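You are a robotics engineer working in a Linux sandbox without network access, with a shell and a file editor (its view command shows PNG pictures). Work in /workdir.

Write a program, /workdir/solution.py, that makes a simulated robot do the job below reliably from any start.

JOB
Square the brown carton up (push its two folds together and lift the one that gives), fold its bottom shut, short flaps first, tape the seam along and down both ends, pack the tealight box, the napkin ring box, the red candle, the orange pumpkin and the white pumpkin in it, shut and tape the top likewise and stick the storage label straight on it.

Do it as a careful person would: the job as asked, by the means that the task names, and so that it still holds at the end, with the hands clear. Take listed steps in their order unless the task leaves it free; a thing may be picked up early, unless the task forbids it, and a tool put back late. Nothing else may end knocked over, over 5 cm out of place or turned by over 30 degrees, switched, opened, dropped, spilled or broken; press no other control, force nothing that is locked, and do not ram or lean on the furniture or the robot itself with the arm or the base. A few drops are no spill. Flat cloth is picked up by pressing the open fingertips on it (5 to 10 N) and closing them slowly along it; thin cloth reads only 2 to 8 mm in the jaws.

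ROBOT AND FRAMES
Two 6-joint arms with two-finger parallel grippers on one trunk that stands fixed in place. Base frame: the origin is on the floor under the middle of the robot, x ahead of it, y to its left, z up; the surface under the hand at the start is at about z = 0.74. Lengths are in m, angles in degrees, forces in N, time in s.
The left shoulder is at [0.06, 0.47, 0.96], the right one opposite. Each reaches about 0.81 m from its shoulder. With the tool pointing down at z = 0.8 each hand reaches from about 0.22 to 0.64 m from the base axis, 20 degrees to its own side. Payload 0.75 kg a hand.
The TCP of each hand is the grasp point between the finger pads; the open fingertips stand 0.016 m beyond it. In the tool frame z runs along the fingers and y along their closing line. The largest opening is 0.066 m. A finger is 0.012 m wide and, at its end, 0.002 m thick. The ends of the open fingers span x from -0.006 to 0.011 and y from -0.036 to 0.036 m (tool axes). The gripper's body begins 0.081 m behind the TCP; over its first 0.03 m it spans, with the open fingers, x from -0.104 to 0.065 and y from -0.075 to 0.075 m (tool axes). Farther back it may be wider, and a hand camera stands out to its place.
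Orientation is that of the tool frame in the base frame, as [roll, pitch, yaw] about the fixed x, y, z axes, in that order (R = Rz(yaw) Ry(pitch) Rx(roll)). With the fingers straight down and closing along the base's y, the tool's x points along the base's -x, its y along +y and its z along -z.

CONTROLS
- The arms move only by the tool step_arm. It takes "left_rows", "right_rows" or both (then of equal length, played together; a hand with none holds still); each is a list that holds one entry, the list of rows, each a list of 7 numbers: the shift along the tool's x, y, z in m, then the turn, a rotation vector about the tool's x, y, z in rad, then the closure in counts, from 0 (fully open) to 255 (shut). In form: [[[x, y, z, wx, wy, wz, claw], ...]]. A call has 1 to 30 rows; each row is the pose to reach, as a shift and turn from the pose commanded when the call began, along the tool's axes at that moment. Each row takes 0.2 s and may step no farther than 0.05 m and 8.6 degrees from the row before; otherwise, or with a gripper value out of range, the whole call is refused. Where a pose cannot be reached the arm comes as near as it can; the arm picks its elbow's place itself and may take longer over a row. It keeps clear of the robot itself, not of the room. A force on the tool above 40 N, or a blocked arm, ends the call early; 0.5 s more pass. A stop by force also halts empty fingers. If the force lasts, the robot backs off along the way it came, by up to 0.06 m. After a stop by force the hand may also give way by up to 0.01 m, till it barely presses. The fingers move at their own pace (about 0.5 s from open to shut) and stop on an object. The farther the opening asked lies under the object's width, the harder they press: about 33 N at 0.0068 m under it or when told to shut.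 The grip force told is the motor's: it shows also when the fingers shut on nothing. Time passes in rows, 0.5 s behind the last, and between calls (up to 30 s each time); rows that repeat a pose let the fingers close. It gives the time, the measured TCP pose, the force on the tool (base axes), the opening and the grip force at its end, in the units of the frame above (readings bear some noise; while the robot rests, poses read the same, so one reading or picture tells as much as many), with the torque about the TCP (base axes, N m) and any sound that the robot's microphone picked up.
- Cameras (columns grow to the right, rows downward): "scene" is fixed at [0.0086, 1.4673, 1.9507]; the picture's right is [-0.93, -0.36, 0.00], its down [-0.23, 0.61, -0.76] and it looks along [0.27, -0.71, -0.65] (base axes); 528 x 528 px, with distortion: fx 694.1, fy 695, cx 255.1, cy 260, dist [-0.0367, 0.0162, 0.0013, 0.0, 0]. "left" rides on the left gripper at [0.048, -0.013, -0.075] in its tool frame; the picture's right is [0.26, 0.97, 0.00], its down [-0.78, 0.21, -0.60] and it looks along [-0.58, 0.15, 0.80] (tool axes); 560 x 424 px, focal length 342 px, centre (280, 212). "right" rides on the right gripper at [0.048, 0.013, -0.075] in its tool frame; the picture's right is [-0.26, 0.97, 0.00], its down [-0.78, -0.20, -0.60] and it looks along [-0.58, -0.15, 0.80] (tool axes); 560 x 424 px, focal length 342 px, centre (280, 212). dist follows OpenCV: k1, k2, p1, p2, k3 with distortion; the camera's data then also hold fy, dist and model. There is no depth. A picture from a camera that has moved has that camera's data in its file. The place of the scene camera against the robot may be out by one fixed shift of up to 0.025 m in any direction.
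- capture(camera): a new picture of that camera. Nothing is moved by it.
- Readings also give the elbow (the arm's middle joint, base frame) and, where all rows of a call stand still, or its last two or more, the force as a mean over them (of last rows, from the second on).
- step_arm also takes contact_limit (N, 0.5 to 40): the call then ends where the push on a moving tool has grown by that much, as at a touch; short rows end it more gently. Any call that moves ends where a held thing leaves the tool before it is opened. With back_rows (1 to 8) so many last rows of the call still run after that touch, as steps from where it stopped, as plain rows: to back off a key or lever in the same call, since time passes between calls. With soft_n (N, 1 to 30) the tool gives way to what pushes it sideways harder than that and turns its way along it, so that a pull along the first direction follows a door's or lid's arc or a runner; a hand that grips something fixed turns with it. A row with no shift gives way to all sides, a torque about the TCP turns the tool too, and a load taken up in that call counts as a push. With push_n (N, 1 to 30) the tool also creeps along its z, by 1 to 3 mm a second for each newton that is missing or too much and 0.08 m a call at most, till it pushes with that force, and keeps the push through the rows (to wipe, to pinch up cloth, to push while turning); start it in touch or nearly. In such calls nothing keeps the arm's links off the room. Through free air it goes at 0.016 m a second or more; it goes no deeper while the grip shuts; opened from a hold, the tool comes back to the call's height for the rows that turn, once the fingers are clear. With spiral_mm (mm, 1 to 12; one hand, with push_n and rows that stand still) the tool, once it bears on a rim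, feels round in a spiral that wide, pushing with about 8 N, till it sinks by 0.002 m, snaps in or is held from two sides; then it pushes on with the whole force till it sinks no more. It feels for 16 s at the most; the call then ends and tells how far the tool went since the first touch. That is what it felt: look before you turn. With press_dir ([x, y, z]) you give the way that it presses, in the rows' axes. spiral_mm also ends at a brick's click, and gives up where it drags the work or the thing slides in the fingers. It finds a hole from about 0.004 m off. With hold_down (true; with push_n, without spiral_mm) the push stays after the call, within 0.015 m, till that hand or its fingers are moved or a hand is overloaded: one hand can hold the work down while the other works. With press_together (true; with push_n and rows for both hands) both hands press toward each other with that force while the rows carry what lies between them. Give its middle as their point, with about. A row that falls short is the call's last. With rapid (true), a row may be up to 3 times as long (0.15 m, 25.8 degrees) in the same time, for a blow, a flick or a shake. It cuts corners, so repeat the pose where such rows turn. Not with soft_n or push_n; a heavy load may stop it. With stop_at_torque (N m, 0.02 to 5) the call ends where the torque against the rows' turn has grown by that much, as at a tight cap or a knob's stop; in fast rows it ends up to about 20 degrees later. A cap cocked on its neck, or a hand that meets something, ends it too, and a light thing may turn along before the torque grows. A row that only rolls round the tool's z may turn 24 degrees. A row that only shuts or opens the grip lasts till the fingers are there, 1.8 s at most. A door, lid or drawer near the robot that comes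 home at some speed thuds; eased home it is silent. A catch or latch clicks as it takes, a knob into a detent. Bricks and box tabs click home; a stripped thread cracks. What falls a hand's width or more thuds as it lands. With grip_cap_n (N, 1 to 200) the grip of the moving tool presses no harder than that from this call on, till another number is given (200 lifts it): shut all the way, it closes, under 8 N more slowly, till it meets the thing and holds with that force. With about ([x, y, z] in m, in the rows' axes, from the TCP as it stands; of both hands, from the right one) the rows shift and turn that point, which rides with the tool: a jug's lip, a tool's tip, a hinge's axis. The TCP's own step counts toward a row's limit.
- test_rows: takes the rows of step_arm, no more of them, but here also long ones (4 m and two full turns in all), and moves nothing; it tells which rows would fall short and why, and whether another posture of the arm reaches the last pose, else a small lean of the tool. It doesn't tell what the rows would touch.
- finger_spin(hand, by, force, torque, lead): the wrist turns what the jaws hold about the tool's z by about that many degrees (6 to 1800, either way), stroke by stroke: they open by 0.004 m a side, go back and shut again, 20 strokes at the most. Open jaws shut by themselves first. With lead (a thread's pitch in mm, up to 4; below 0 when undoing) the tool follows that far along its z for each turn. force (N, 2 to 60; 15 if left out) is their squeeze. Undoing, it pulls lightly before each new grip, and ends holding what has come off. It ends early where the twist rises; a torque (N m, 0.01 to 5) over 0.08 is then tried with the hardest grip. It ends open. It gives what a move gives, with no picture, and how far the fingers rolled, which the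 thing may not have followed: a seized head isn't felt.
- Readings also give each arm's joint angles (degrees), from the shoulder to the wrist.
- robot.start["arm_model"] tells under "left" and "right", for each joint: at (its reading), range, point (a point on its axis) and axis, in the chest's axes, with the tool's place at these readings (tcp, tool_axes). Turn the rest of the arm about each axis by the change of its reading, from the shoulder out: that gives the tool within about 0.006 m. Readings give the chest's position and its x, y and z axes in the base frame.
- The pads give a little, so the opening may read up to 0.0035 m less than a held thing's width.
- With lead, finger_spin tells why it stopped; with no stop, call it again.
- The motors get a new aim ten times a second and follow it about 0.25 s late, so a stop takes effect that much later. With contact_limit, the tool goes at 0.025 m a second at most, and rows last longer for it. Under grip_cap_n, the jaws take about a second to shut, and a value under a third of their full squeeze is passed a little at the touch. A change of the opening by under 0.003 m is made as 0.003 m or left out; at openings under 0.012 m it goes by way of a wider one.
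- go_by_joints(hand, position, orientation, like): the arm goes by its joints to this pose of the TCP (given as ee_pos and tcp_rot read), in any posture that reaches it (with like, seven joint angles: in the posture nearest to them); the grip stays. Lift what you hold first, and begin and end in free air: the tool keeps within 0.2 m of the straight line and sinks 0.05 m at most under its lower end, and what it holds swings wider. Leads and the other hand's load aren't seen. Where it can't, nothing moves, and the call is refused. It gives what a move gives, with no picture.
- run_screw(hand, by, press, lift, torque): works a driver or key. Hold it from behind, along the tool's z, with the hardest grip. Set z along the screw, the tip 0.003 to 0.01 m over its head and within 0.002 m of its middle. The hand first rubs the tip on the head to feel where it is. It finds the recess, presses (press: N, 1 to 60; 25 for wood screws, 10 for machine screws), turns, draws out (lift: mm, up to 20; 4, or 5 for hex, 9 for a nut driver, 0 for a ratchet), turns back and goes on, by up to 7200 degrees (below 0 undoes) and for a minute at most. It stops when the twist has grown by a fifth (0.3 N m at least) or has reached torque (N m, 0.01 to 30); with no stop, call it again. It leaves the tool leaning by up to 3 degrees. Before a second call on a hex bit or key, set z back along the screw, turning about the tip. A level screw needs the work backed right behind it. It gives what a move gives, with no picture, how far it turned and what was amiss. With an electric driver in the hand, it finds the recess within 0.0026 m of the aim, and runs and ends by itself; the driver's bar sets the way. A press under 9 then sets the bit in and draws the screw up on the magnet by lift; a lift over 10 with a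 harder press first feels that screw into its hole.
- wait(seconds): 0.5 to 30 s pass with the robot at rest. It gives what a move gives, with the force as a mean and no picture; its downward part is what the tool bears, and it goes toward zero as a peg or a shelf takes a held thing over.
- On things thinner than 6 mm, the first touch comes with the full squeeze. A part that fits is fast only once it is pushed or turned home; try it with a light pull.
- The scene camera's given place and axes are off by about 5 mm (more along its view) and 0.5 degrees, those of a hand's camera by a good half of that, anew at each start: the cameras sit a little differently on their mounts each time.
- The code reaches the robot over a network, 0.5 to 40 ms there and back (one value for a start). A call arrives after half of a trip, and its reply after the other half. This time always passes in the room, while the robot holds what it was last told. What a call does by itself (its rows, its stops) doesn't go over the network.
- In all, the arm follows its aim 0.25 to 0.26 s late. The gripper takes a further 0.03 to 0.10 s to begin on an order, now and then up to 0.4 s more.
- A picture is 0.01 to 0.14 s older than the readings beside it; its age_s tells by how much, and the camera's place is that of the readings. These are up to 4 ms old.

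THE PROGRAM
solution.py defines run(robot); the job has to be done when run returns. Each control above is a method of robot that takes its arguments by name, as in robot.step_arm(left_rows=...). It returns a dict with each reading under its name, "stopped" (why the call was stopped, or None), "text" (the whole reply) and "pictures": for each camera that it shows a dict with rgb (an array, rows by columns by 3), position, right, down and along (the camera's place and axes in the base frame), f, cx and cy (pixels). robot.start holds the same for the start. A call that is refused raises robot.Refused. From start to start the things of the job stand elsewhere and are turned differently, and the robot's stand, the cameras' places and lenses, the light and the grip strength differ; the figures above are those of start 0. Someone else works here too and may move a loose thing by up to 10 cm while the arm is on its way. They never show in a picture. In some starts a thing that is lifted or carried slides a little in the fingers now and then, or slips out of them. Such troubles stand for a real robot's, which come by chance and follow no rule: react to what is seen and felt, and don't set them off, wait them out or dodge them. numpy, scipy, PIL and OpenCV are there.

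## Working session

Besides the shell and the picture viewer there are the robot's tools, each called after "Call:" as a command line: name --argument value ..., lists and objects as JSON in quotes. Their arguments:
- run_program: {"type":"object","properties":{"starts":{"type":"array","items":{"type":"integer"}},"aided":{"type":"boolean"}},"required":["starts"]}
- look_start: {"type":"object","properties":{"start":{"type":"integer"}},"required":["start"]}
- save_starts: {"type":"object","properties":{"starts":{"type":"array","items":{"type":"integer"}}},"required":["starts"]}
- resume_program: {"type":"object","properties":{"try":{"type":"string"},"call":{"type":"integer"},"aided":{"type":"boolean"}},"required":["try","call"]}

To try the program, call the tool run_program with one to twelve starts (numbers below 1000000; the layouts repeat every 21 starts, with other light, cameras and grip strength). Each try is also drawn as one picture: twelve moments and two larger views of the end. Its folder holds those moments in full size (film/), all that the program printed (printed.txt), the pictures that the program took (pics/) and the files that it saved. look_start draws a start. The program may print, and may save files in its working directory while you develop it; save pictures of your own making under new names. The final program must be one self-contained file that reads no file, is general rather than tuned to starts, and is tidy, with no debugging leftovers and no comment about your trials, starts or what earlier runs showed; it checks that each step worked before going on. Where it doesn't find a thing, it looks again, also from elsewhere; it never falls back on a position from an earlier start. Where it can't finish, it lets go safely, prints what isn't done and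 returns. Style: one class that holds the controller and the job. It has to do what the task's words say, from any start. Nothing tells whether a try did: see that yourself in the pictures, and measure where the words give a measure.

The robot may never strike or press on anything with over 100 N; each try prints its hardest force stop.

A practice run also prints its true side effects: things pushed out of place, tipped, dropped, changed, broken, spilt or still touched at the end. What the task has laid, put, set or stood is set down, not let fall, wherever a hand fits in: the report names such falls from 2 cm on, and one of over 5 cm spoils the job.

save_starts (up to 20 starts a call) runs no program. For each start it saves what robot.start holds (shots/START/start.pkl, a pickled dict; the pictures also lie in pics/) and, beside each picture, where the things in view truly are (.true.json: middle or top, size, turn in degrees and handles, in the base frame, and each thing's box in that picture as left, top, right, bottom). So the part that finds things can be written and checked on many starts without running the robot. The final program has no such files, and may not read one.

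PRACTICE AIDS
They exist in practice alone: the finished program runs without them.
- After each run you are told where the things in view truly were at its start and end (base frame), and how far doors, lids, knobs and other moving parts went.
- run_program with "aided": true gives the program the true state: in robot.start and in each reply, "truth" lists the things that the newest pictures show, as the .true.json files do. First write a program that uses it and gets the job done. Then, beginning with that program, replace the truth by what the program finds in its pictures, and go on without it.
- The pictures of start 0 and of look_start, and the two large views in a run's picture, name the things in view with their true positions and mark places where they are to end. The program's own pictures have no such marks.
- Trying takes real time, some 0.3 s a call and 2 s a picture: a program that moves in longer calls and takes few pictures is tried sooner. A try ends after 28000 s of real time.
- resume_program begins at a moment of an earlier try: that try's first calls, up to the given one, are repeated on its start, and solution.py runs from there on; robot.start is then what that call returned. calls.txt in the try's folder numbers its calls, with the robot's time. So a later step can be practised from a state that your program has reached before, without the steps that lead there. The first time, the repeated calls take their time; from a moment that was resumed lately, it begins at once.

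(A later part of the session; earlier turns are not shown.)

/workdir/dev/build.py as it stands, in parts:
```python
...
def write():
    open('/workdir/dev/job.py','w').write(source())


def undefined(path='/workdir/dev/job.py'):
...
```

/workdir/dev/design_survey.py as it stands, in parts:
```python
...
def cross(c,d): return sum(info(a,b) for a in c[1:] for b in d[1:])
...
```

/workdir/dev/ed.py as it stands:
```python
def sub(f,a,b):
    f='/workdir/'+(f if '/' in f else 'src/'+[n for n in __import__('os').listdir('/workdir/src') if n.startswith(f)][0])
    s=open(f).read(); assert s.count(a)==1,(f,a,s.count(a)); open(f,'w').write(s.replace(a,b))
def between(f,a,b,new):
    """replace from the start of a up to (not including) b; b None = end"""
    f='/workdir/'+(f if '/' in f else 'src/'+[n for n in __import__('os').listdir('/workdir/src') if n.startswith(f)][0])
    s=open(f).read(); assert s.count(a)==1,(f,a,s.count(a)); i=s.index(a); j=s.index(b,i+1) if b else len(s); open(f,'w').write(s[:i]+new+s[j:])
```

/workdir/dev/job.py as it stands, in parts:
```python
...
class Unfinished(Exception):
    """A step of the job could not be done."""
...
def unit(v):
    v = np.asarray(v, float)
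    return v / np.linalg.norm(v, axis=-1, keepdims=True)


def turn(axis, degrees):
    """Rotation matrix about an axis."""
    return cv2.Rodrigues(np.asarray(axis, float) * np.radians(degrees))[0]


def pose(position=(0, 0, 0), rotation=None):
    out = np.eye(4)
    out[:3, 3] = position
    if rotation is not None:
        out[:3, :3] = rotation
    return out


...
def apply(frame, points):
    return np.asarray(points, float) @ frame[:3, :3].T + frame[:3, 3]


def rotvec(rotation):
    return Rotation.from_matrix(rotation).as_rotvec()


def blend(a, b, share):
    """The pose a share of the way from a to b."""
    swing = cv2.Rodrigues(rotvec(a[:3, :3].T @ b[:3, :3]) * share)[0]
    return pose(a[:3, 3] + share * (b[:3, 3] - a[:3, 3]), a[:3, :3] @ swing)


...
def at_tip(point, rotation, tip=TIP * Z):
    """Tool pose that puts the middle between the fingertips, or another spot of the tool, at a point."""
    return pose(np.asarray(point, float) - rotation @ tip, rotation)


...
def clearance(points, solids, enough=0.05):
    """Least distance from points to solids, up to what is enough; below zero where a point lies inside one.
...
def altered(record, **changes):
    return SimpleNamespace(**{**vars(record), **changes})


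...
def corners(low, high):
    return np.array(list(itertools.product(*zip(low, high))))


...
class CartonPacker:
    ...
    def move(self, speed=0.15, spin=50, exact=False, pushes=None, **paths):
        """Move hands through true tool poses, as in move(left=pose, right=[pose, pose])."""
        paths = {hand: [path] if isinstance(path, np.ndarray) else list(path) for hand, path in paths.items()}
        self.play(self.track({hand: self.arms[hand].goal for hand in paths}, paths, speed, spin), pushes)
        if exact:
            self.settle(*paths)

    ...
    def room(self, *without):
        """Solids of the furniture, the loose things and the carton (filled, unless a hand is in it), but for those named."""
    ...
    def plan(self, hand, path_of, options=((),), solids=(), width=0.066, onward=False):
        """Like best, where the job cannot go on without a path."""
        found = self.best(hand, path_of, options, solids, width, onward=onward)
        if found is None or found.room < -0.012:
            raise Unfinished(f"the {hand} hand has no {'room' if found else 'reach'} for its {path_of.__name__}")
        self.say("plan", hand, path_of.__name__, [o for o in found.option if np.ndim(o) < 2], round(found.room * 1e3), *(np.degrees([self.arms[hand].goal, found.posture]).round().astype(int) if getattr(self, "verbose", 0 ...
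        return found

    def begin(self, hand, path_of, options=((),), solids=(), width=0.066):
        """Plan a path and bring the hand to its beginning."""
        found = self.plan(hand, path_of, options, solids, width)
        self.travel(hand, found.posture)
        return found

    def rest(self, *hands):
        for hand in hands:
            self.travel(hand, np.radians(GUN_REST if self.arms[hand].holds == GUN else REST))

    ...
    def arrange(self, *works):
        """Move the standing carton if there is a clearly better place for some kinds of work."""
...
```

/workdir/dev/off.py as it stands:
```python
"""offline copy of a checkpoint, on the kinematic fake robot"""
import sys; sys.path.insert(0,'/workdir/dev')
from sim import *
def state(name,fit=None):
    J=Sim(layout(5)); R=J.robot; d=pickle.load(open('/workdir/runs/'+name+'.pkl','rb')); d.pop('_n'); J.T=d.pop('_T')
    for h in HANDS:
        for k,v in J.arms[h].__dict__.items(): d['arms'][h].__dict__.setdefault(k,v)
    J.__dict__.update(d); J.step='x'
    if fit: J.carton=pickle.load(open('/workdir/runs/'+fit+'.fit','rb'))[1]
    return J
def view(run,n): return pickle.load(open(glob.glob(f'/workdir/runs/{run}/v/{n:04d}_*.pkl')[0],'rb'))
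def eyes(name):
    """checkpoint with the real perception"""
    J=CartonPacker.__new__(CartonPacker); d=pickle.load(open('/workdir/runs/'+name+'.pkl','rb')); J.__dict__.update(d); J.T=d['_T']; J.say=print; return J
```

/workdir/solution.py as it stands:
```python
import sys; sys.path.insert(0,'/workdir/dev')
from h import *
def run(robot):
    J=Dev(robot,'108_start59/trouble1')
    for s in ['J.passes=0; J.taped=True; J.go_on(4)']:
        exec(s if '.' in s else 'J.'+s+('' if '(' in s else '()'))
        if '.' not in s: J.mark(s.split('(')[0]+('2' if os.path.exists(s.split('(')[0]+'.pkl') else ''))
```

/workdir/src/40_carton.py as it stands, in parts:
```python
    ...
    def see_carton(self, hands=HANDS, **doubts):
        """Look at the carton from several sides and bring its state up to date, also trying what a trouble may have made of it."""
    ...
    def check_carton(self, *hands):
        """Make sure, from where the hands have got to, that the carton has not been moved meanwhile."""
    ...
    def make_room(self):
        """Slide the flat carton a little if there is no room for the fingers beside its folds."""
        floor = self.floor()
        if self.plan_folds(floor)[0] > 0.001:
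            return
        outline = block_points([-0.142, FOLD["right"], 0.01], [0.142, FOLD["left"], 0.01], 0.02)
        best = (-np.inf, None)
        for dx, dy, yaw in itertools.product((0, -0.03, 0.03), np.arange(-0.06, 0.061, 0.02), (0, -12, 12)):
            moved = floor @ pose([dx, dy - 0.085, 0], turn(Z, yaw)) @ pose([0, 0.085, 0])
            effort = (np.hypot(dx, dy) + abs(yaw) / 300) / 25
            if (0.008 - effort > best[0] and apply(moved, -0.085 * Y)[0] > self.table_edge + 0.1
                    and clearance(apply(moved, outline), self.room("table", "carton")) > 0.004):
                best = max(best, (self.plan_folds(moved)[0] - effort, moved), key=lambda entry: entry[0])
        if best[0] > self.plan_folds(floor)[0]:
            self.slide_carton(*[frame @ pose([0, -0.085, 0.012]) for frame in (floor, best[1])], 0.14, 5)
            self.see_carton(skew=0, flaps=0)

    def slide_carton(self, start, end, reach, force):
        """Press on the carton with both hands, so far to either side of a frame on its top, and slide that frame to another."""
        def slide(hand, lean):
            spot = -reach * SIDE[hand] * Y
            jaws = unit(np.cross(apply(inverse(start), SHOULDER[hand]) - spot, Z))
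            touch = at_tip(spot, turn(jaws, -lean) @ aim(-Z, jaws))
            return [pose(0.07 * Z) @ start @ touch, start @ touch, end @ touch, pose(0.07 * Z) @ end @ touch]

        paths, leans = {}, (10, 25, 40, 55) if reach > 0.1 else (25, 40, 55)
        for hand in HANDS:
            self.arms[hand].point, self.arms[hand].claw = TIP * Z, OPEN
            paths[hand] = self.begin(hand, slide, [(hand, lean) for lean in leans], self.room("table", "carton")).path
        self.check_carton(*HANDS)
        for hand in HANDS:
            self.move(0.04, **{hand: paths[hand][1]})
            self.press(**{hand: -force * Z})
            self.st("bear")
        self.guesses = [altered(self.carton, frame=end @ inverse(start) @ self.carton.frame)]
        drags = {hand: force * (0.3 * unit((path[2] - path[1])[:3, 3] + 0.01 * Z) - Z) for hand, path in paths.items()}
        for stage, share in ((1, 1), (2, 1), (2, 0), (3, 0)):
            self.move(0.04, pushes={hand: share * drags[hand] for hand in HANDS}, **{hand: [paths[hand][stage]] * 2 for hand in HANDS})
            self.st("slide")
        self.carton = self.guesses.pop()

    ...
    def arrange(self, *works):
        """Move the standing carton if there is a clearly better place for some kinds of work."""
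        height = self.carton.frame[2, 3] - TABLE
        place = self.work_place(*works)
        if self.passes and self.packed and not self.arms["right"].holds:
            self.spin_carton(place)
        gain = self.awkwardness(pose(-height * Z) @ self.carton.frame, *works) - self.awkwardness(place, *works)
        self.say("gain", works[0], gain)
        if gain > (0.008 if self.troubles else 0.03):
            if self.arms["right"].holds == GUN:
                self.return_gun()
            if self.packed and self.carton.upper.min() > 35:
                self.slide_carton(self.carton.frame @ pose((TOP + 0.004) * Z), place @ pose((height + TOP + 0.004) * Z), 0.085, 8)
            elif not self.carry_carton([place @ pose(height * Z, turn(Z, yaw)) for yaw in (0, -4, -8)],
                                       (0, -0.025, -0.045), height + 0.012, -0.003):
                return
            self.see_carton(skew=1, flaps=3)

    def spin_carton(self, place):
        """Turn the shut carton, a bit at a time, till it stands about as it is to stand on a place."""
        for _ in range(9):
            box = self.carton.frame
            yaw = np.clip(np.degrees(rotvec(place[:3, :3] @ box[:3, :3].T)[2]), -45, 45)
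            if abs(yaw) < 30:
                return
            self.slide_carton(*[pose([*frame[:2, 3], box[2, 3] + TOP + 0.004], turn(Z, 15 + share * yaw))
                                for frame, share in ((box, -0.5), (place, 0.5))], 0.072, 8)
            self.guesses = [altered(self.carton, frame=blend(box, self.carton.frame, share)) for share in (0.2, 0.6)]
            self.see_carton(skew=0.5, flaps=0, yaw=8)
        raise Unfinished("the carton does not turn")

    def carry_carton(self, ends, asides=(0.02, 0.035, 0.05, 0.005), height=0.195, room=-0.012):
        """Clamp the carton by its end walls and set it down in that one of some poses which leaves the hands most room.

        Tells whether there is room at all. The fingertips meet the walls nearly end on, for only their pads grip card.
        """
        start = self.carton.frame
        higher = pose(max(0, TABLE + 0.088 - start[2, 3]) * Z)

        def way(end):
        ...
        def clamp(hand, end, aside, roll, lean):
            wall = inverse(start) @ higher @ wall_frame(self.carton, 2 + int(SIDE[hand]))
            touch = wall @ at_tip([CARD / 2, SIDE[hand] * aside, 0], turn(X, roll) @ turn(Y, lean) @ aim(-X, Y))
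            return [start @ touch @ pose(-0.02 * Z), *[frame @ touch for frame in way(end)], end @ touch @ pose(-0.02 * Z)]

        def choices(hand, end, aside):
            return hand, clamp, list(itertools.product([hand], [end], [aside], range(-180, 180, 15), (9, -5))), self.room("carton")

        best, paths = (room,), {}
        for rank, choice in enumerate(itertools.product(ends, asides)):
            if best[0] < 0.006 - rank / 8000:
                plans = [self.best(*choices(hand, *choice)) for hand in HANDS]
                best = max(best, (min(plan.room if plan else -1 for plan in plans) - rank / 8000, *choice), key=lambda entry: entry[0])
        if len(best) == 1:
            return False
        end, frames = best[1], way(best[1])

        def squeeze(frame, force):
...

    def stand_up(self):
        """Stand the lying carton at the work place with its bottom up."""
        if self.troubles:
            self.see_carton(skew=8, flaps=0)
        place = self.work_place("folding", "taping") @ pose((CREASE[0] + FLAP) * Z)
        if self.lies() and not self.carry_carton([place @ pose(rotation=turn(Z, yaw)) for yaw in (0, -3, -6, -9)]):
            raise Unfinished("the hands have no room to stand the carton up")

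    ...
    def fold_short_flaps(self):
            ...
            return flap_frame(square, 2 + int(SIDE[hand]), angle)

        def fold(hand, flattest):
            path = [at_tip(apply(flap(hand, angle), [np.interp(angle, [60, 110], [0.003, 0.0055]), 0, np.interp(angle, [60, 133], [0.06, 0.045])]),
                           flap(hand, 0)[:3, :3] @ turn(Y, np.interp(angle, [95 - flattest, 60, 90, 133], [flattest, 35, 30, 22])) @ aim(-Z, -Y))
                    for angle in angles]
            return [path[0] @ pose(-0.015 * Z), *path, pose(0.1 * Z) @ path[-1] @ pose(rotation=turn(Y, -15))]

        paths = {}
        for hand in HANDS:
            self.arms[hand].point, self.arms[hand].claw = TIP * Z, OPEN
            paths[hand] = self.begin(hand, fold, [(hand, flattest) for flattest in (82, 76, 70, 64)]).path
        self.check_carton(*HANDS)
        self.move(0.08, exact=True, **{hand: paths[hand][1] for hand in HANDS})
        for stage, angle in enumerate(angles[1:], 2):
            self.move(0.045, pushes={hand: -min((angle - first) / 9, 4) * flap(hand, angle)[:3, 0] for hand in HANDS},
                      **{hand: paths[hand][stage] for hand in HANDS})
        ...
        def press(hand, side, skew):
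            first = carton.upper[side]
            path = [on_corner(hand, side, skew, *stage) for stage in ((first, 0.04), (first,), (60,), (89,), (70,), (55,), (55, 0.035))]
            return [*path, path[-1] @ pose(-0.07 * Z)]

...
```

```bash
cd /workdir; cat dev/x_s.py; cat dev/go.py
```

```text
from off import *
import time
for ck in sys.argv[1:]:
  for d in (179,181):
    J=state(ck+'/seal2'); log=[]; t=time.time(); J.troubles=1; J.passes=1; J.weak_grip=True; J.rest(*HANDS)
    J.carton.frame=J.carton.frame@pose(rotation=turn(Z,d+(d-180)*12))
    J.say=lambda *a: log.append(f'{a[1][0]}.{a[2]}{a[3][1:]}:{a[4]}' if a[0]=='plan' else ''); J.st=lambda *a:0
    c=J.carton.frame[:3,3].copy(); free=clearance(np.array([[*c[:2],.77]]),J.room('table','carton'),.3)
    try: J.arrange('taping'); r='ok'
    except Unfinished as e: r=str(e)
    print(ck,d,c[:2].round(2),'free %.3f edge %.3f'%(free,c[0]-J.table_edge),*[l for l in log if l],r,round(time.time()-t),flush=True)
"""go.py STATE step step ...  -> writes solution.py"""
import sys,build; build.write(); u=build.undefined(); any(u) and print("UNDEFINED",u[0],"unused",u[1])
st=sys.argv[1]; steps=sys.argv[2:]
open('/workdir/solution.py','w').write(f'''import sys; sys.path.insert(0,'/workdir/dev')
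from h import *
def run(robot):
    J=Dev(robot{'' if st=='-' else ','+repr(st)})
    for s in {steps!r}:
        exec(s if '.' in s else 'J.'+s+('' if '(' in s else '()'))
        if '.' not in s: J.mark(s.split('(')[0]+('2' if os.path.exists(s.split('(')[0]+'.pkl') else ''))
''')
```

```bash
cd /workdir/dev; cat > _e.py <<'EOF'
from ed import *
sub('40','''        if self.passes and self.packed and not self.arms["right"].holds:
            self.spin_carton(place)
''','')
sub('40','''                self.slide_carton(self.carton.frame @ pose((TOP + 0.004) * Z), place @ pose((height + TOP + 0.004) * Z), 0.085, 8)
''','''                self.steer_carton(place @ pose(height * Z))
''')
between('40','    def spin_carton(self, place):','    def carry_carton(','''    def steer_carton(self, end):
        """Push the shut carton to a pose with the open jaws astride two opposite corners, taking new hold on a long turn."""
        def way(stop):
            return [blend(start, stop, share) for share in np.linspace(0, 1, 3 + int(gap(start, stop)[1] / 20))]

        def straddle(stop, corner, lean, slant, jaws):
            out = unit([*corner, 0])
            across = np.cross(Z, out)
            touch = at_tip([*corner * HALF, TOP - 0.038] - 0.021 * out, turn(turn(Z, slant) @ across, lean) @ aim(-Z, jaws * across))
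            off = pose(0.045 * out + 0.03 * Z) @ touch
            return [start @ off, *[frame @ touch for frame in way(stop)], stop @ off]

        def choices(stop, corner):
            return [(hand, straddle, list(itertools.product([stop], [-SIDE[hand] * corner], (25, 40), (0, -45, 45), (1, -1))),
                     self.room("carton")) for hand in HANDS]

        pivot = max([[max(self.table_edge + 0.115, 0.38), y, end[2, 3]] for y in (0, 0.025, -0.025, 0.05)],
                    key=lambda point: clearance(np.array([point]), self.room("table", "carton"), 0.18))
        for _ in range(5):
            start = self.carton.frame
            yaw = np.degrees(rotvec(end[:3, :3] @ start[:3, :3].T)[2])
            stops = [end, *[pose(pivot, turn(Z, share * yaw) @ start[:3, :3]) for share in np.linspace(1, 0.1, 13)]]
            left_corners = [corner for corner in corners((-1, -1), (1, 1)) if start[1, :2] @ (corner * HALF) > 0.05]
            choice = next((choice for choice in itertools.product(stops, left_corners)
                           if all(self.can(*ways) for ways in choices(*choice))), None)
            if not choice:
                break
            self.clamp_and_lead(choices(*choice), way(choice[0]))
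            if choice[0] is end:
                return
            self.see_carton(skew=0.5, flaps=0, yaw=6)
        raise Unfinished("the hands cannot turn the carton")

''')
between('40','''        best, paths = (room,), {}
''','    def stand_up(','''        best = (room,)
        for rank, choice in enumerate(itertools.product(ends, asides)):
            if best[0] < 0.006 - rank / 8000:
                plans = [self.best(*choices(hand, *choice)) for hand in HANDS]
                best = max(best, (min(plan.room if plan else -1 for plan in plans) - rank / 8000, *choice), key=lambda entry: entry[0])
        if len(best) > 1:
            self.clamp_and_lead([choices(hand, *best[1:]) for hand in HANDS], [best[1]])
        return len(best) > 1

    def clamp_and_lead(self, choices, places):
        """Squeeze the carton between the hands and lead it along their paths, by way of some places on the table."""
        def squeeze(stage, force):
            return {hand: SIDE[hand] * force * unit(spans[stage]) for hand in HANDS}

        paths = {}
        for hand, ways in zip(HANDS, choices):
            self.arms[hand].point, self.arms[hand].claw = TIP * Z, OPEN
            paths[hand] = self.begin(*ways).path
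        spans = [apply(left, TIP * Z) - apply(right, TIP * Z) for left, right in zip(*paths.values())]
        self.check_carton(*HANDS)
        self.move(0.04, **{hand: paths[hand][1] for hand in HANDS})
        self.guesses = [altered(self.carton, frame=place) for place in places]
        self.press(**squeeze(1, 5.5))
        for stage in range(2, len(spans) - 1):
            self.st("carry")
            if abs(np.linalg.norm(self.tip("left") - self.tip("right")) - np.linalg.norm(spans[stage])) > 0.015:
                raise Unfinished("the carton is not between the hands")
            self.move(0.06, 30, pushes=squeeze(stage, 5.5), **{hand: paths[hand][stage] for hand in HANDS})
        self.carton, self.guesses = self.guesses[-1], []
        self.press(**squeeze(-2, 0))
        self.move(0.05, **{hand: paths[hand][-1] for hand in HANDS})
        self.st("down")

''')
sub('40','''self.slide_carton(*[frame @ pose([0, -0.085, 0.012]) for frame in (floor, best[1])], 0.14, 5)''','''self.slide_carton(*[frame @ pose([0, -0.085, 0.012]) for frame in (floor, best[1])])''')
sub('40','''    def slide_carton(self, start, end, reach, force):
        """Press on the carton with both hands, so far to either side of a frame on its top, and slide that frame to another."""''','''    def slide_carton(self, start, end):
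        """Press on the flat carton with both hands, to either side of a frame on its top, and slide that frame to another."""''')
sub('40','spot = -reach * SIDE[hand] * Y','spot = -0.14 * SIDE[hand] * Y')
sub('40','paths, leans = {}, (10, 25, 40, 55) if reach > 0.1 else (25, 40, 55)','paths = {}')
sub('40','[(hand, lean) for lean in leans], self.room("table", "carton")).path','[(hand, lean) for lean in (10, 25, 40, 55)], self.room("table", "carton")).path')
sub('40','self.press(**{hand: -force * Z})','self.press(**{hand: -5 * Z})')
sub('40','drags = {hand: force * (0.3','drags = {hand: 5 * (0.3')
EOF
cp ../src/40_carton.py /tmp/40_before_steer.py; python3 _e.py; python3 -c "import build; build.write(); print(build.undefined())"; cat ../src/50_tape.py | sed -n '/def see_seam/,$p'
```

```text
([], [])
    def see_seam(self):
        """Look at the carton with the left camera; its long flaps spring up till they are taped."""
        self.see_carton(("left", "left"), skew=0.5, flaps=(5, 1, 5, 1) if self.bare[3:-3].any() and not self.taped else 0)

    def tape_seam(self):
        """Lay the tape up one end, along the seam and down the other end, while the left hand holds the flaps shut.

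        At the ends the gun lies as flat as there is room for, since a press across it would pry it from the pads.
        """
        self.arrange("taping")
        self.ready_gun()
        self.see_seam()
        box = self.carton.frame
        over, beside = TOP + ROLLER_RADIUS + 0.01, END + ROLLER_RADIUS
        lowest = [0.016] if self.weak_grip and self.packed and not self.passes else [0.018, 0.006]

        def up(flattest):
            leans = -np.minimum(np.interp(box[2, 3] + END_SPOTS - TABLE, [0.06, 0.095], [58, 76]), flattest)
            return [self.at_roller(-beside - 0.04, 0.06, leans[0]), self.at_roller(-beside - 0.012, END_SPOTS[0], leans[0]),
                    *[self.at_roller(-beside, z, lean) for z, lean in zip(END_SPOTS, leans)],
                    self.at_roller(-beside - 0.012, over, leans[-1]), self.at_roller(-beside, over)]

        def roll(low, rise, pitch):
            return [*first, self.at_roller(0, over - 0.01), self.at_roller(SEAM[1], over), self.at_roller(beside + 0.015, over, 25),
                    self.at_roller(beside + 0.012, TOP, low + rise, pitch),
                    self.at_roller(beside, 0.043, low + 0.8 * rise, pitch), *[self.at_roller(beside, z, low, pitch) for z in lowest]]

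        def bear(x, y, bearing, lean):
            return [box @ at_tip([x, y, TOP + z], turn(Z, bearing) @ turn(Y, lean) @ aim(-Z, -Y)) for z in (0.072 if x == 0 else 0.03, 0.005)]

        def straddle(bearing, lean):
            return [*bear(0, 0.06, 90, lean), bear(0.06, 0.05, bearing, 55)[0]]

        def hold(path):
            self.move(exact=True, left=path[0])
            self.move(0.03, left=path[1])
            self.press(left=-10 * Z)
            self.st("hold")
            if abs(self.tip("left")[2] - box[2, 3] - TOP - 0.004) > 0.008:
                raise Unfinished("the flaps do not close under the left hand")

        solids = self.room("carton", "table")
        leans = [(low, rise, pitch) for low, rise, pitch in itertools.product((90, 85, 80, 75, 70, 65, 60, 52, 44), (15, 0), (0, 15))
                 if low + rise <= (90 if self.weak_grip else 80)]
        first = self.plan("right", up, [(76,), (65,), (55,), (45,), (35,), (0,)], solids, 0.022).path
        path = self.begin("right", roll, leans, solids, 0.022).path
        self.arms["left"].claw, self.arms["left"].point = OPEN, TIP * Z
        astride = self.begin("left", straddle, list(itertools.product((30, 45, 60), (40, 30, 50)))).path
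        self.check_carton("left")
        hold(astride)
        if self.bare[:4].any():
            self.move(0.06, exact=True, right=path[1])
            taken = self.stamp(path[2], box[:3, 1], 4.5)
            for tool in path[3 + taken:6]:
                self.stamp(tool, box[:3, 1], 5)
        self.move(0.05, 30, right=path[6:8])
        self.lay_tape(SEAM[0], -0.01)
        if self.bare[7:].any():
            swept = sum([self.arm_solids("right", q) for q in self.follow("right", self.arms["right"].goal, path[8:])[::3]], [])
            self.move(0.06, pushes={"left": 0 * Z}, left=self.shifted("left", 0.025 * Z))
            self.arms["left"].claw = closure(0.03)
            stances = list(itertools.product([0.06], (0.05, 0.08), (45, 30, 15, 60), (50, 60)))
            hold(self.plan("left", bear, stances, swept, 0.03, onward=True).path)
            self.lay_tape(-0.01, SEAM[1])
        self.move(0.05, pushes={"right": 0 * Z}, right=[path[9] if self.bare[7:].any() else self.shifted("right", 0.02 * Z)] * 2)
        if self.bare[-4:].any():
            self.move(0.05, 30, right=path[10:12])
            for tool, hardest in zip(path[12:], (3.5, 3.5, 2.5)):
                self.stamp(tool, -box[:3, 1], hardest)
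            clear = [self.shifted("right", far * box[:3, 1]) for far in (0, 0.004, 0.008, 0.012)]
            self.move(0.04, right=[tool for tool in clear if self.postures("right", tool, 0.01)])
        self.move(0.06, pushes={"left": 0 * Z}, left=self.shifted("left", 0.05 * Z))
        self.arms["left"].claw, self.carton.upper[:], self.taped = OPEN, 90, True
        self.st("off", "")
        self.draw_in_gun()
        self.report_gun()

    def tape_shade(self, view, spot, facing):
        """How much yellower than the card beside it a spot of the seam shows in a view; not a number where it does not show."""
        box, shades = self.carton.frame, []
        for across in ((-0.015, -0.008, 0.008, 0.015), (-0.05, -0.038, 0.038, 0.05)):
            points = apply(box, [spot + x * X + far * np.cross(X, facing) for x in across for far in (-0.003, 0, 0.003)])
            pixels = project(view, points)[0].T[::-1]
            shown = ndimage.map_coordinates(view.clear, pixels, order=0) & (unit(view.frame[:3, 3] - points) @ box[:3, :3] @ facing > 0.3)
            green, blue = (ndimage.map_coordinates(view.rgb[..., k] + 6.0, pixels[:, shown], order=1) for k in (1, 2))
            shades.append(np.median(np.log(green / blue)) if shown.sum() > 3 else np.nan)
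        return shades[0] - shades[1]

    def bare_spots(self):
        """Look along the seam and at both ends; tell for each spot of the tape's way whether it is bare."""
        views = self.see_carton(skew=0.5, flaps=(3, 0, 3, 0))
        for bearings in ((0, 55), (30, 30)):
            for hand, bearing in zip(HANDS, bearings):
                views.append(self.view_of(hand, apply(self.carton.frame, [0, -SIDE[hand] * END, 0.04]), bearing, 42, 0.27))
            shades = np.array([[self.tape_shade(view, *spot) for spot in TAPE_SPOTS] for view in views])
            for row in shades: self.say("tape", " ".join("  ." if np.isnan(x) else "%3d" % (100 * x) for x in row))
            faces = np.split(np.nan_to_num(shades).max(0), (3, -3))
            covered = np.concatenate([face > max(0.15, 0.4 * face.max()) for face in faces])
            if covered.all():
                break
        return ~covered

    def check_tape(self):
        """See that the flaps stay shut and that the tape runs along the seam and down both ends.

        The gun presses best on the first end, so if only the packed carton's last end is bare, its ends are to change places.
        """
        self.bare, self.taped, self.passes = self.bare_spots(), False, self.passes + 1
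        self.weak_grip |= self.bare[-1]
        if self.carton.upper.min() < 68 or self.bare[1:-1].any() or (self.bare.any() and self.passes < 3):
            if self.packed and self.bare.any() and not self.bare[:-4].any():
                self.carton.frame, self.bare = self.carton.frame @ pose(rotation=turn(Z, 180)), self.bare[::-1]
            raise Unfinished("the tape does not cover the seam and both ends")
        self.bare[:], self.passes = True, 0

    def draw_in_gun(self):
        """Tuck the gun in with wrist and elbow, where there is room for that, so that the sagging shoulder can raise it."""
        arm = self.arms["right"]
        if not self.stalls("right", arm.goal):
            return
        self.rest("left")
        bearing, reach, _, *wrist = np.degrees(arm.goal)

        def tucked(bearing, reach, bend):
            return np.radians([bearing, reach, bend, 85, -102, np.clip(reach + bend - 258, -168, -120)])

        def easiest(free, reach):
            choices = []
            for bend in range(20, 90, 3):
                q = tucked(free, reach, bend)
                if choices and self.margin("right", q, self.room(), arm.width) < 0.022:
                    break
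                strain = max(weight_torques("right", q, arm.load)[1], MOST_LIFT - 0.3 + 0.1 * (bend == 20))
                choices.append((strain + (abs(free - bearing) + 3 * bend) / 1000, free, bend))
            return min(choices)

        free = min(easiest(free, reach + 2) for free in np.linspace(bearing - 30, -10, 9))[1]
        self.swing(right=[np.radians([bearing, reach, 20, *wrist]), tucked(bearing - 30, reach, 20), tucked(free, reach, 20)])
        reach = np.degrees(arm.read[1])
        bend = easiest(free, reach)[2]
        self.say("tuck", bearing, reach, free, bend, easiest(free, reach)[0])
        self.swing(right=[*[tucked(free, reach - rise, bend + rise) for rise in range(8)], tucked(free, 15, bend + 45)])

    def stamp(self, tool, inward, hardest):
        """Press the tape onto a spot of an end wall, harder and harder till the jaws give or it is heard to take; tell whether it is."""
        arm = self.arms["right"]
        self.heard, width = "", arm.width
        self.move(0.04, 30, right=pose(-self.roller_miss(0.03)[2] * Z) @ tool)
        for force in np.arange(2.0, hardest + 0.1, 0.5):
            if "rip" in self.heard or arm.width > width + 0.001:
                break
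            self.press(right=force * inward)
            self.report_gun(tag=force)
        self.press(right=0 * inward)
        return "rip" in self.heard

    def roller_miss(self, most):
        """How far the roller is from where it is meant to be, in the carton's axes."""
        miss = (self.tip("right") - apply(self.goal("right"), self.arms["right"].point)) @ self.carton.frame[:3, :3]
        if np.linalg.norm(miss) > most:
            raise Unfinished("the roller runs off its way")
        return miss

    def set_roller(self, y):
        """Set the roller lightly on the seam; the touch teaches just how low it hangs in the hand."""
        arm = self.arms["right"]
        if arm.push.any():
            self.move(0.05, pushes={"right": 0 * Z}, right=[self.shifted("right", 0.008 * Z)] * 2)
        self.move(0.05, exact=True, right=self.at_roller(y, TOP + ROLLER_RADIUS + 0.01))
        self.move(0.02, pushes={"right": -3.7 * Z}, right=[self.at_roller(y, TOP + ROLLER_RADIUS)] * 3)
        self.report_gun(tag="set")
        tool = self.tool("right")
        self.hang_gun(inverse(tool) @ pose(-(0.001 + self.roller_miss(0.02)[2]) * Z) @ tool @ arm.grip)

    def lay_tape(self, start, end):
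        """Roll the tape on along a stretch of the seam, and again harder unless it was heard coming off the roll all the way."""
        for harder in (1, 1.25):
            self.heard = ""
            if harder > 1 or not self.arms["right"].push.any():
                self.set_roller(start)
            if self.roll_along(start, end, harder * TOP_PRESS) < 0.045:
                return
        raise Unfinished("no tape comes off the roll")

    def roll_along(self, start, end, press):
        """Roll along the seam, pulling as hard as the roller drags; gives the longest bare stretch without a sound of tape."""
        rips, pull = [start], 0.5
        for y in [*np.arange(start, end, 0.006), *[end] * 3]:
            self.move(0.04, pushes={"right": self.carton.frame[:3, :3] @ [0, pull, -press]},
                      right=[self.at_roller(y, TOP + ROLLER_RADIUS)] * 2)
            if abs(y) > 0.1: self.report_gun(tag=round(pull, 1))
            ahead = self.roller_miss(0.025)[1]
            pull = np.clip(pull - 100 * ahead, 0, 2)
            if "rip" in self.heard:
                rips.append(y + ahead)
            self.heard = ""
            if y + ahead > end - 0.0015 or rips[-1] > SEAM[1] - 0.015:
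                break
        self.say("rips", (np.sort(rips) * 1e3).round())
        covered = [spot[1] for (spot, _), bare in zip(TAPE_SPOTS, self.bare) if not bare]
        return np.diff(np.sort(np.clip([*rips, *covered, end], start, end))).max()
```

```bash
cd /workdir/dev; cat off.py; ls ../runs | grep -E '^10[789]|^110' | tr '\n' ' '; ls ../runs/108_start59/*.pkl
```

```text
"""offline copy of a checkpoint, on the kinematic fake robot"""
import sys; sys.path.insert(0,'/workdir/dev')
from sim import *
def state(name,fit=None):
    J=Sim(layout(5)); R=J.robot; d=pickle.load(open('/workdir/runs/'+name+'.pkl','rb')); d.pop('_n'); J.T=d.pop('_T')
    for h in HANDS:
        for k,v in J.arms[h].__dict__.items(): d['arms'][h].__dict__.setdefault(k,v)
    J.__dict__.update(d); J.step='x'
    if fit: J.carton=pickle.load(open('/workdir/runs/'+fit+'.fit','rb'))[1]
    return J
def view(run,n): return pickle.load(open(glob.glob(f'/workdir/runs/{run}/v/{n:04d}_*.pkl')[0],'rb'))
def eyes(name):
    """checkpoint with the real perception"""
    J=CartonPacker.__new__(CartonPacker); d=pickle.load(open('/workdir/runs/'+name+'.pkl','rb')); J.__dict__.update(d); J.T=d['_T']; J.say=print; return J
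107_start41 107_start43 107_start44 107_start45 107_start46 107_start47 107_start48 107_start49 107_start50 107_start51 108_start52 108_start53 108_start54 108_start55 108_start56 108_start57 108_start58 108_start59 108_start60 108_start61 109_start59 110_start59 ../runs/108_start59/clear_way.pkl
../runs/108_start59/fold_long_flaps.pkl
../runs/108_start59/fold_long_flaps2.pkl
../runs/108_start59/fold_short_flaps.pkl
../runs/108_start59/fold_short_flaps2.pkl
../runs/108_start59/lay_down.pkl
../runs/108_start59/lay_label.pkl
../runs/108_start59/pack_napkin.pkl
../runs/108_start59/pack_orange.pkl
../runs/108_start59/pack_red.pkl
../runs/108_start59/pack_tealight.pkl
../runs/108_start59/pack_white.pkl
../runs/108_start59/rest.pkl
../runs/108_start59/seal.pkl
../runs/108_start59/seal2.pkl
../runs/108_start59/set_upright.pkl
../runs/108_start59/smooth_label.pkl
../runs/108_start59/square_up.pkl
../runs/108_start59/stand_up.pkl
../runs/108_start59/take_stock.pkl
../runs/108_start59/trouble1.pkl
../runs/108_start59/trouble2.pkl
../runs/108_start59/trouble3.pkl
../runs/108_start59/trouble4.pkl
../runs/108_start59/trouble5.pkl
```

```bash
cd /workdir/dev; cat > x_s.py <<'EOF'
from off import *
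import time
for ck in sys.argv[1:]:
  for d in (179,181):
    J=state(ck+'/seal2'); log=[]; t=time.time(); J.troubles=1; J.passes=1; J.weak_grip=True; J.rest(*HANDS)
    J.carton.frame=J.carton.frame@pose(rotation=turn(Z,d+(d-180)*12))
    yaw=lambda: '@%.0f'%np.degrees(np.arctan2(J.carton.frame[1,0],J.carton.frame[0,0]))
    J.say=lambda *a: log.append(f'{a[1][0]}{a[3][1]}/{a[3][2]}:{a[4]}' if a[0]=='plan' else ''); J.st=lambda *a: log.append(yaw()) if a[0]=='down' else 0
    c=J.carton.frame[:3,3].copy(); free=clearance(np.array([[max(J.table_edge+.115,.38),0,.77]]),J.room('table','carton'),.3)
    log.append(yaw())
    try: J.arrange('taping'); r='ok'
    except Unfinished as e: r=str(e)
    print(ck[4:],c[:2].round(2),'free %.3f edge %.3f'%(free,J.table_edge),*[l for l in log if l],r,round(time.time()-t),flush=True)
EOF
(python3 x_s.py 107_start41 107_start43 107_start44 107_start45 107_start46 107_start48 107_start49 107_start50 107_start51 > /tmp/a.txt 2>&1 &) ; python3 x_s.py 108_start52 108_start53 108_start54 108_start56 108_start57 108_start58 108_start59 108_start60 108_start61 2>&1 | cut -c1-220; sleep 20; cut -c1-220 /tmp/a.txt
```

```text
start52 [ 0.36 -0.05] free 0.210 edge 0.212 @-158 l25/45:14 r25/-45:15 @79 l25/0:45 r25/0:50 @26 ok 2
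start52 [ 0.36 -0.05] free 0.210 edge 0.212 @-132 l25/0:24 r25/-45:50 @-80 l25/0:30 r40/-45:4 @26 l25/0:50 r25/0:50 @26 ok 4
start53 [ 0.38 -0.04] free 0.214 edge 0.269 @-156 l25/0:31 r25/-45:50 @-85 l25/0:50 r25/-45:28 @22 ok 3
start53 [ 0.38 -0.04] free 0.214 edge 0.269 @-130 l25/0:28 r25/-45:50 @-81 l25/0:50 r25/-45:33 @22 ok 2
start54 [ 0.37 -0.04] free 0.210 edge 0.242 @-155 l25/0:27 r25/-45:50 @-83 l25/0:31 r40/-45:4 @25 l25/0:50 r25/0:50 @25 ok 4
start54 [ 0.37 -0.04] free 0.210 edge 0.242 @-129 l25/0:24 r25/-45:50 @-79 l25/0:31 r40/-45:7 @25 l25/0:50 r25/0:50 @25 ok 4
start56 [ 0.42 -0.12] free 0.211 edge 0.266 @-168 l40/45:36 r25/-45:15 @74 l25/0:42 r25/0:46 @23 ok 3
start56 [ 0.42 -0.12] free 0.211 edge 0.266 @-142 l25/0:24 r25/-45:50 @-76 l25/0:50 r25/-45:36 @23 ok 2
start57 [ 0.38 -0.03] free 0.220 edge 0.275 @-155 l25/0:34 r25/-45:50 @-83 l25/0:39 r25/-45:35 @17 l25/0:50 r25/0:44 @25 ok 4
start57 [ 0.38 -0.03] free 0.220 edge 0.275 @-129 l25/0:31 r25/-45:50 @-79 l25/0:38 r25/-45:39 @17 l25/0:50 r25/0:44 @25 ok 4
start58 [0.34 0.01] free 0.117 edge 0.212 @-150 l25/45:-1 r25/-45:10 @78 l25/-45:50 r25/0:21 @40 ok 3
start58 [0.34 0.01] free 0.117 edge 0.212 @-124 l25/-45:37 r25/-45:24 @-83 l25/45:33 r25/-45:18 @12 l25/0:50 r25/0:19 @40 ok 7
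start59 [ 0.42 -0.12] free 0.210 edge 0.263 @-167 l40/45:34 r25/-45:15 @74 l25/0:40 r25/0:50 @23 ok 3
start59 [ 0.42 -0.12] free 0.210 edge 0.263 @-141 l25/0:23 r25/-45:50 @-75 l25/0:50 r25/-45:36 @23 ok 3
start60 [ 0.45 -0.01] free 0.210 edge 0.218 @-156 l25/45:50 r25/0:34 @163 l25/45:50 r25/0:23 @76 l25/0:50 r25/0:50 @39 ok 3
start60 [ 0.45 -0.01] free 0.210 edge 0.218 @-130 l25/0:22 r40/-45:50 @-75 l25/0:32 r25/-45:36 @22 l25/0:50 r25/0:50 @39 ok 4
start61 [ 0.4  -0.09] free 0.211 edge 0.266 @-163 l25/45:42 r25/-45:16 @77 l25/0:48 r25/0:33 @26 ok 2
start61 [ 0.4  -0.09] free 0.211 edge 0.266 @-137 l25/0:28 r25/-45:39 @-84 l25/0:39 r25/-45:27 @26 ok 3
start41 [ 0.4  -0.08] free 0.210 edge 0.260 @-165 l25/45:44 r25/-45:16 @78 l25/-45:50 r25/0:33 @28 ok 2
start41 [ 0.4  -0.08] free 0.210 edge 0.260 @-139 l25/0:21 r40/-45:36 @-72 l25/0:32 r25/-45:38 @20 l25/0:50 r25/0:33 @28 ok 5
start43 [ 0.38 -0.04] free 0.211 edge 0.266 @-156 l25/45:27 r25/-45:16 @78 l25/0:48 r25/0:40 @24 ok 2
start43 [ 0.38 -0.04] free 0.211 edge 0.266 @-130 l25/0:26 r25/-45:50 @-80 l25/0:50 r25/-45:31 @24 ok 3
start44 [ 0.43 -0.06] free 0.262 edge 0.317 @-157 l25/45:50 r25/0:50 @173 l40/45:47 r25/0:50 the left hand cannot reach [0.44  0.134 0.829] 3
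start44 [ 0.43 -0.06] free 0.262 edge 0.317 @-131 l25/0:50 r25/-45:50 @-90 l25/45:50 r40/-45:36 @15 l25/0:50 r25/0:50 @33 ok 4
start45 [ 0.46 -0.07] free 0.211 edge 0.266 @-159 l25/45:50 r25/0:33 @159 l25/45:50 r25/0:26 @80 l25/0:45 r25/0:50 @33 ok 3
start45 [ 0.46 -0.07] free 0.211 edge 0.266 @-133 l25/0:25 r25/-45:50 @-79 l25/0:32 r25/-45:32 @25 l25/0:50 r25/0:50 @33 ok 4
start46 [ 0.46 -0.03] free 0.210 edge 0.215 @-157 l25/45:50 r25/0:33 @161 l40/45:43 r25/0:22 @74 l25/0:39 r25/0:50 @37 ok 4
start46 [ 0.46 -0.03] free 0.210 edge 0.215 @-131 l25/0:23 r25/-45:50 @-77 l25/0:33 r25/-45:35 @20 l25/0:50 r25/0:50 @37 ok 4
start48 [ 0.38 -0.03] free 0.211 edge 0.266 @-156 l25/45:24 r25/-45:16 @78 l25/0:48 r25/0:39 @24 ok 2
start48 [ 0.38 -0.03] free 0.211 edge 0.266 @-130 l25/0:25 r25/-45:50 @-80 l25/0:50 r25/-45:31 @24 ok 3
start49 [ 0.38 -0.04] free 0.211 edge 0.266 @-155 l25/45:27 r25/-45:19 @85 l25/0:40 r25/0:50 @33 ok 2
start49 [ 0.38 -0.04] free 0.211 edge 0.266 @-129 l25/0:24 r25/-45:50 @-76 l25/0:32 r40/-45:10 @25 l25/0:50 r25/0:50 @33 ok 4
start50 [ 0.36 -0.05] free 0.210 edge 0.215 @-156 l25/45:9 r25/-45:18 @84 l25/0:39 r25/0:50 @33 ok 3
start50 [ 0.36 -0.05] free 0.210 edge 0.215 @-130 l25/0:23 r25/-45:50 @-77 l25/0:31 r40/-45:8 @25 l25/0:50 r25/0:50 @33 ok 4
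start51 [ 0.38 -0.03] free 0.211 edge 0.266 @-155 l25/45:23 r25/-45:18 @85 l25/0:39 r25/0:50 @33 ok 2
start51 [ 0.38 -0.03] free 0.211 edge 0.266 @-129 l25/0:23 r25/-45:50 @-76 l25/0:31 r40/-45:10 @25 l25/0:50 r25/0:50 @33 ok 4
```

```bash
cd /workdir/dev; grep -n "def report_carton" -A14 h.py; grep -n "def go_on" -A16 h.py; sed -n '/def fit_carton/,/^    def [a-z_]*(.*/p' ../src/30_see.py; ls ../runs/110_start59 | head -40 | tr '\n' ' '
```

```text
45:    def report_carton(self,c,q,views):
46-        T=self.robot.T; e=''
47-        if 'left wall' in T and 'right wall' in T:
48-            B=true_box(self,0); e='err %s y%.1f'%(((c.frame-B)[:3,3]*1e3).round(),(np.degrees(np.arctan2(-c.frame[0,1],c.frame[1,1])-np.arctan2(B[1,0],B[0,0]))+90)%180-90)
49-        self.say('carton q%.2f'%q,e,'skew %.1f'%c.skew,c.upper.round()); self.st('',''); pickle.dump((self.carton,c,[v.n for v in views]),open(f'v/{self.robot.n:04d}.fit','wb'))
50-        for v in views: cv2.imwrite(f'v/{v.n:04d}_fit.jpg',draw(v,carton_solids(c)))
51-    def report_thing(self,name,frame,match,q):
52-        t=self.robot.T.get({GUN:'red tape gun',LABEL:'storage label'}.get(name,name)); e=''
53-        if t: e=((frame[:3,3]-np.array(t['handles'][0] if name==GUN else t['centre']))*1e3).round(),'y%.0f'%((np.degrees(np.arctan2(frame[1,0],frame[0,0]))-t['yaw']+45)%90-45)
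54-        self.say('see',name,'m%.2f q%.2f'%(match,q),*e)
55-    def report_gun(self,frame=None,q=0,views=(),tag=''):
56-        arm=self.arms['right']; G=self.tool('right')@arm.grip; g=self.robot.T.get('red tape gun'); B=self.carton.frame
57-        if frame is not None:
58-            D=inverse(G)@frame; self.say('gun fit q%.2f'%q,(D[:3,3]*1e3).round(),np.degrees(rotvec(D[:3,:3])).round(1)); G=frame
59-            for v in views:
94:    def go_on(self,most=99):
95-        """work() without the steps already done"""
96-        A,k=self.attempt,[0]; d0=getattr(self,'done',0)
97-        def att(*a):
98-            k[0]+=1
99-            return True if k[0]<=d0 or k[0]>d0+most else A(*a)
100-        type(self).attempt,old=(lambda s,*a:att(*a)),type(self).attempt
101-        self.work(); type(self).attempt=old
102-    def plan(self,hand,path_of,options=((),),*a,**k): return super().plan(hand,path_of,getattr(self,'FORCE',{}).get(path_of.__name__,options),*a,**k)
103-    def snap(self,tag=''):
104-        p=self.robot.capture(camera='scene')['pictures']['scene']; cv2.imwrite(f'v/{self.robot.n:04d}_scene{tag}.jpg',p['rgb'][...,::-1])
105-    def st(self,tag='',hands='lr'):
106-        T=self.robot.T; F=self.robot.fresh
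107-        a=' '.join(''.join(w[0] for w in n.split())+f'={T[n]["now"]:.1f}' for n in sorted(F) if 'now' in T[n] and abs(T[n]['now'])>0.6 and not('bottom' in n and abs(T[n]['now']-90)<.6) and n!='back wall' and not(n=='left wall' and 'right wall' in F))
108-        c=T['brown carton'] if 'brown carton' in F else None
109-        self.say(tag,a,'C(%d %d %d y%d t%d)'%(*np.round(np.array(c['centre'])*1e3),c['yaw'],c['tilt']) if c else '',*['|%s e%d,%d,%d F%.1f,%.1f,%.0f w%.1f'%(h[0],*np.round((self.tool(h)-self.goal(h))[:3,3]*1e3),*self.felt(h),self.arms[h].width*1e3) for h in HANDS if h[0] in hands])
110-
    def fit_carton(self, views, carton, shift=0.012, yaw=4, skew=3, flaps=5):
        """Adjust a state of the carton to the views, by about these amounts; also tell how well it fits."""
        def changed(values):
            skew, height = carton.skew + values[4], TOP if carton.lower.any() else CREASE[0] + FLAP
            if carton.frame[2, 2] < 0.5:
                height = lying_carton(np.eye(4), skew + 90).frame[2, 3]
            frame = pose([*carton.frame[:2, 3], TABLE + height] + values[:3], turn(Z, values[3]) @ carton.frame[:3, :3])
            return carton_at(frame, skew, carton.upper + values[5:], carton.lower)

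        def vertices(values):
            return np.vstack([apply(frame, corners(-half, half)) for frame, half in carton_solids(changed(values))])

        def outlines(view, values):
            points = vertices(values)
            lines, shares = along_lines(points, np.vstack([BLOCK_EDGES + k for k in range(0, len(points), 8)]), 0.012)
            spots = points[lines[:, 0]] * (1 - shares) + points[lines[:, 1]] * shares
            shown = ~hidden(view.frame[:3, 3], spots, carton_solids(changed(values)))
            yield lines[shown], shares[shown], None

        values, quality = self.fit_edges(views, vertices, outlines, [shift, shift, 0.003, yaw, skew, *np.ones(4) * flaps])
        return changed(values), quality

    def find_table_edge(self, views):
calls.txt film film.png let_go.pkl log.pk log.txt pics printed.txt seal.pkl solution.py trouble10.pkl trouble11.pkl trouble12.pkl trouble13.pkl trouble2.pkl trouble3.pkl trouble4.pkl trouble5.pkl trouble6.pkl trouble7.pkl trouble8.pkl trouble9.pkl v 
```

```bash
cd /workdir/runs; for r in 107_start4[13-68] 107_start5? 108_start5[2-46-9] 108_start6? 109_start59 110_start59; do echo -n "$r: "; grep -a "carton q" $r/log.txt | tail -6 | sed -E 's/.*carton q([0-9.]+).*/\1/' | tr '\n' ' '; echo; done; grep -a "carton q" 110_start59/log.txt | tail -12 | cut -c1-200
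```

```text
107_start41: 0.49 0.48 0.49 0.48 0.48 0.44 
107_start43: 0.56 0.59 0.64 0.62 0.51 0.47 
107_start44: 0.53 0.53 0.48 0.51 0.46 0.49 
107_start45: 0.49 0.49 0.48 0.51 0.47 0.51 
107_start46: 0.61 0.59 0.61 0.51 0.47 0.47 
107_start48: 0.55 0.57 0.64 0.67 0.51 0.51 
107_start50: 0.59 0.50 0.45 0.42 0.49 0.44 
107_start51: 0.55 0.56 0.58 0.65 0.53 0.52 
108_start52: 0.65 0.64 0.66 0.63 0.55 0.48 
108_start53: 0.55 0.57 0.61 0.64 0.54 0.49 
108_start54: 0.54 0.62 0.49 0.47 0.45 0.46 
108_start56: 0.57 0.48 0.48 0.48 0.51 0.47 
108_start57: 0.45 0.44 0.52 0.46 0.51 0.47 
108_start58: 0.61 0.59 0.48 0.44 0.53 0.47 
108_start59: 0.47 0.48 0.48 0.47 0.51 0.45 
108_start60: 0.64 0.60 0.60 0.54 0.47 0.49 
108_start61: 0.57 0.61 0.62 0.60 0.48 0.49 
109_start59: 0.42 0.41 0.45 0.49 0.50 0.50 
110_start59: 0.47 0.47 0.46 0.45 0.47 0.44 
[1292 2478s] carton q0.44 err [-1.  2. -1.] y0.4 skew 2.1 [88. 90. 90. 89.]
[1323 2549s] carton q0.48 err [-2.  3. -0.] y0.3 skew 1.9 [88. 89. 88. 91.]
[1353 2608s] carton q0.45 err [-1.  2. -2.] y0.4 skew 2.3 [88. 89. 88. 91.]
[1416 2718s] carton q0.46 err [-2.  3. -1.] y-0.0 skew 2.2 [89. 90. 90. 90.]
[1435 2739s] carton q0.46 err [-1.  2. -2.] y0.2 skew 2.2 [89. 90. 90. 90.]
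[1466 2811s] carton q0.47 err [-1.  1. -1.] y0.6 skew 2.2 [89. 90. 90. 90.]
[1484 2846s] carton q0.47 err [-1.  1. -2.] y0.5 skew 2.2 [89. 90. 90. 90.]
[1502 2880s] carton q0.47 err [-1.  1. -1.] y0.5 skew 2.2 [89. 90. 90. 90.]
[1520 2915s] carton q0.46 err [-2.  2. -1.] y0.4 skew 2.2 [89. 90. 90. 90.]
[1544 2956s] carton q0.45 err [-1.  1. -1.] y0.4 skew 2.2 [89. 90. 90. 90.]
[1562 3001s] carton q0.47 err [-1.  1. -1.] y0.3 skew 2.2 [89. 90. 90. 90.]
[1586 3043s] carton q0.44 err [-2.  2. -0.] y0.3 skew 2.2 [89. 90. 90. 90.]
```

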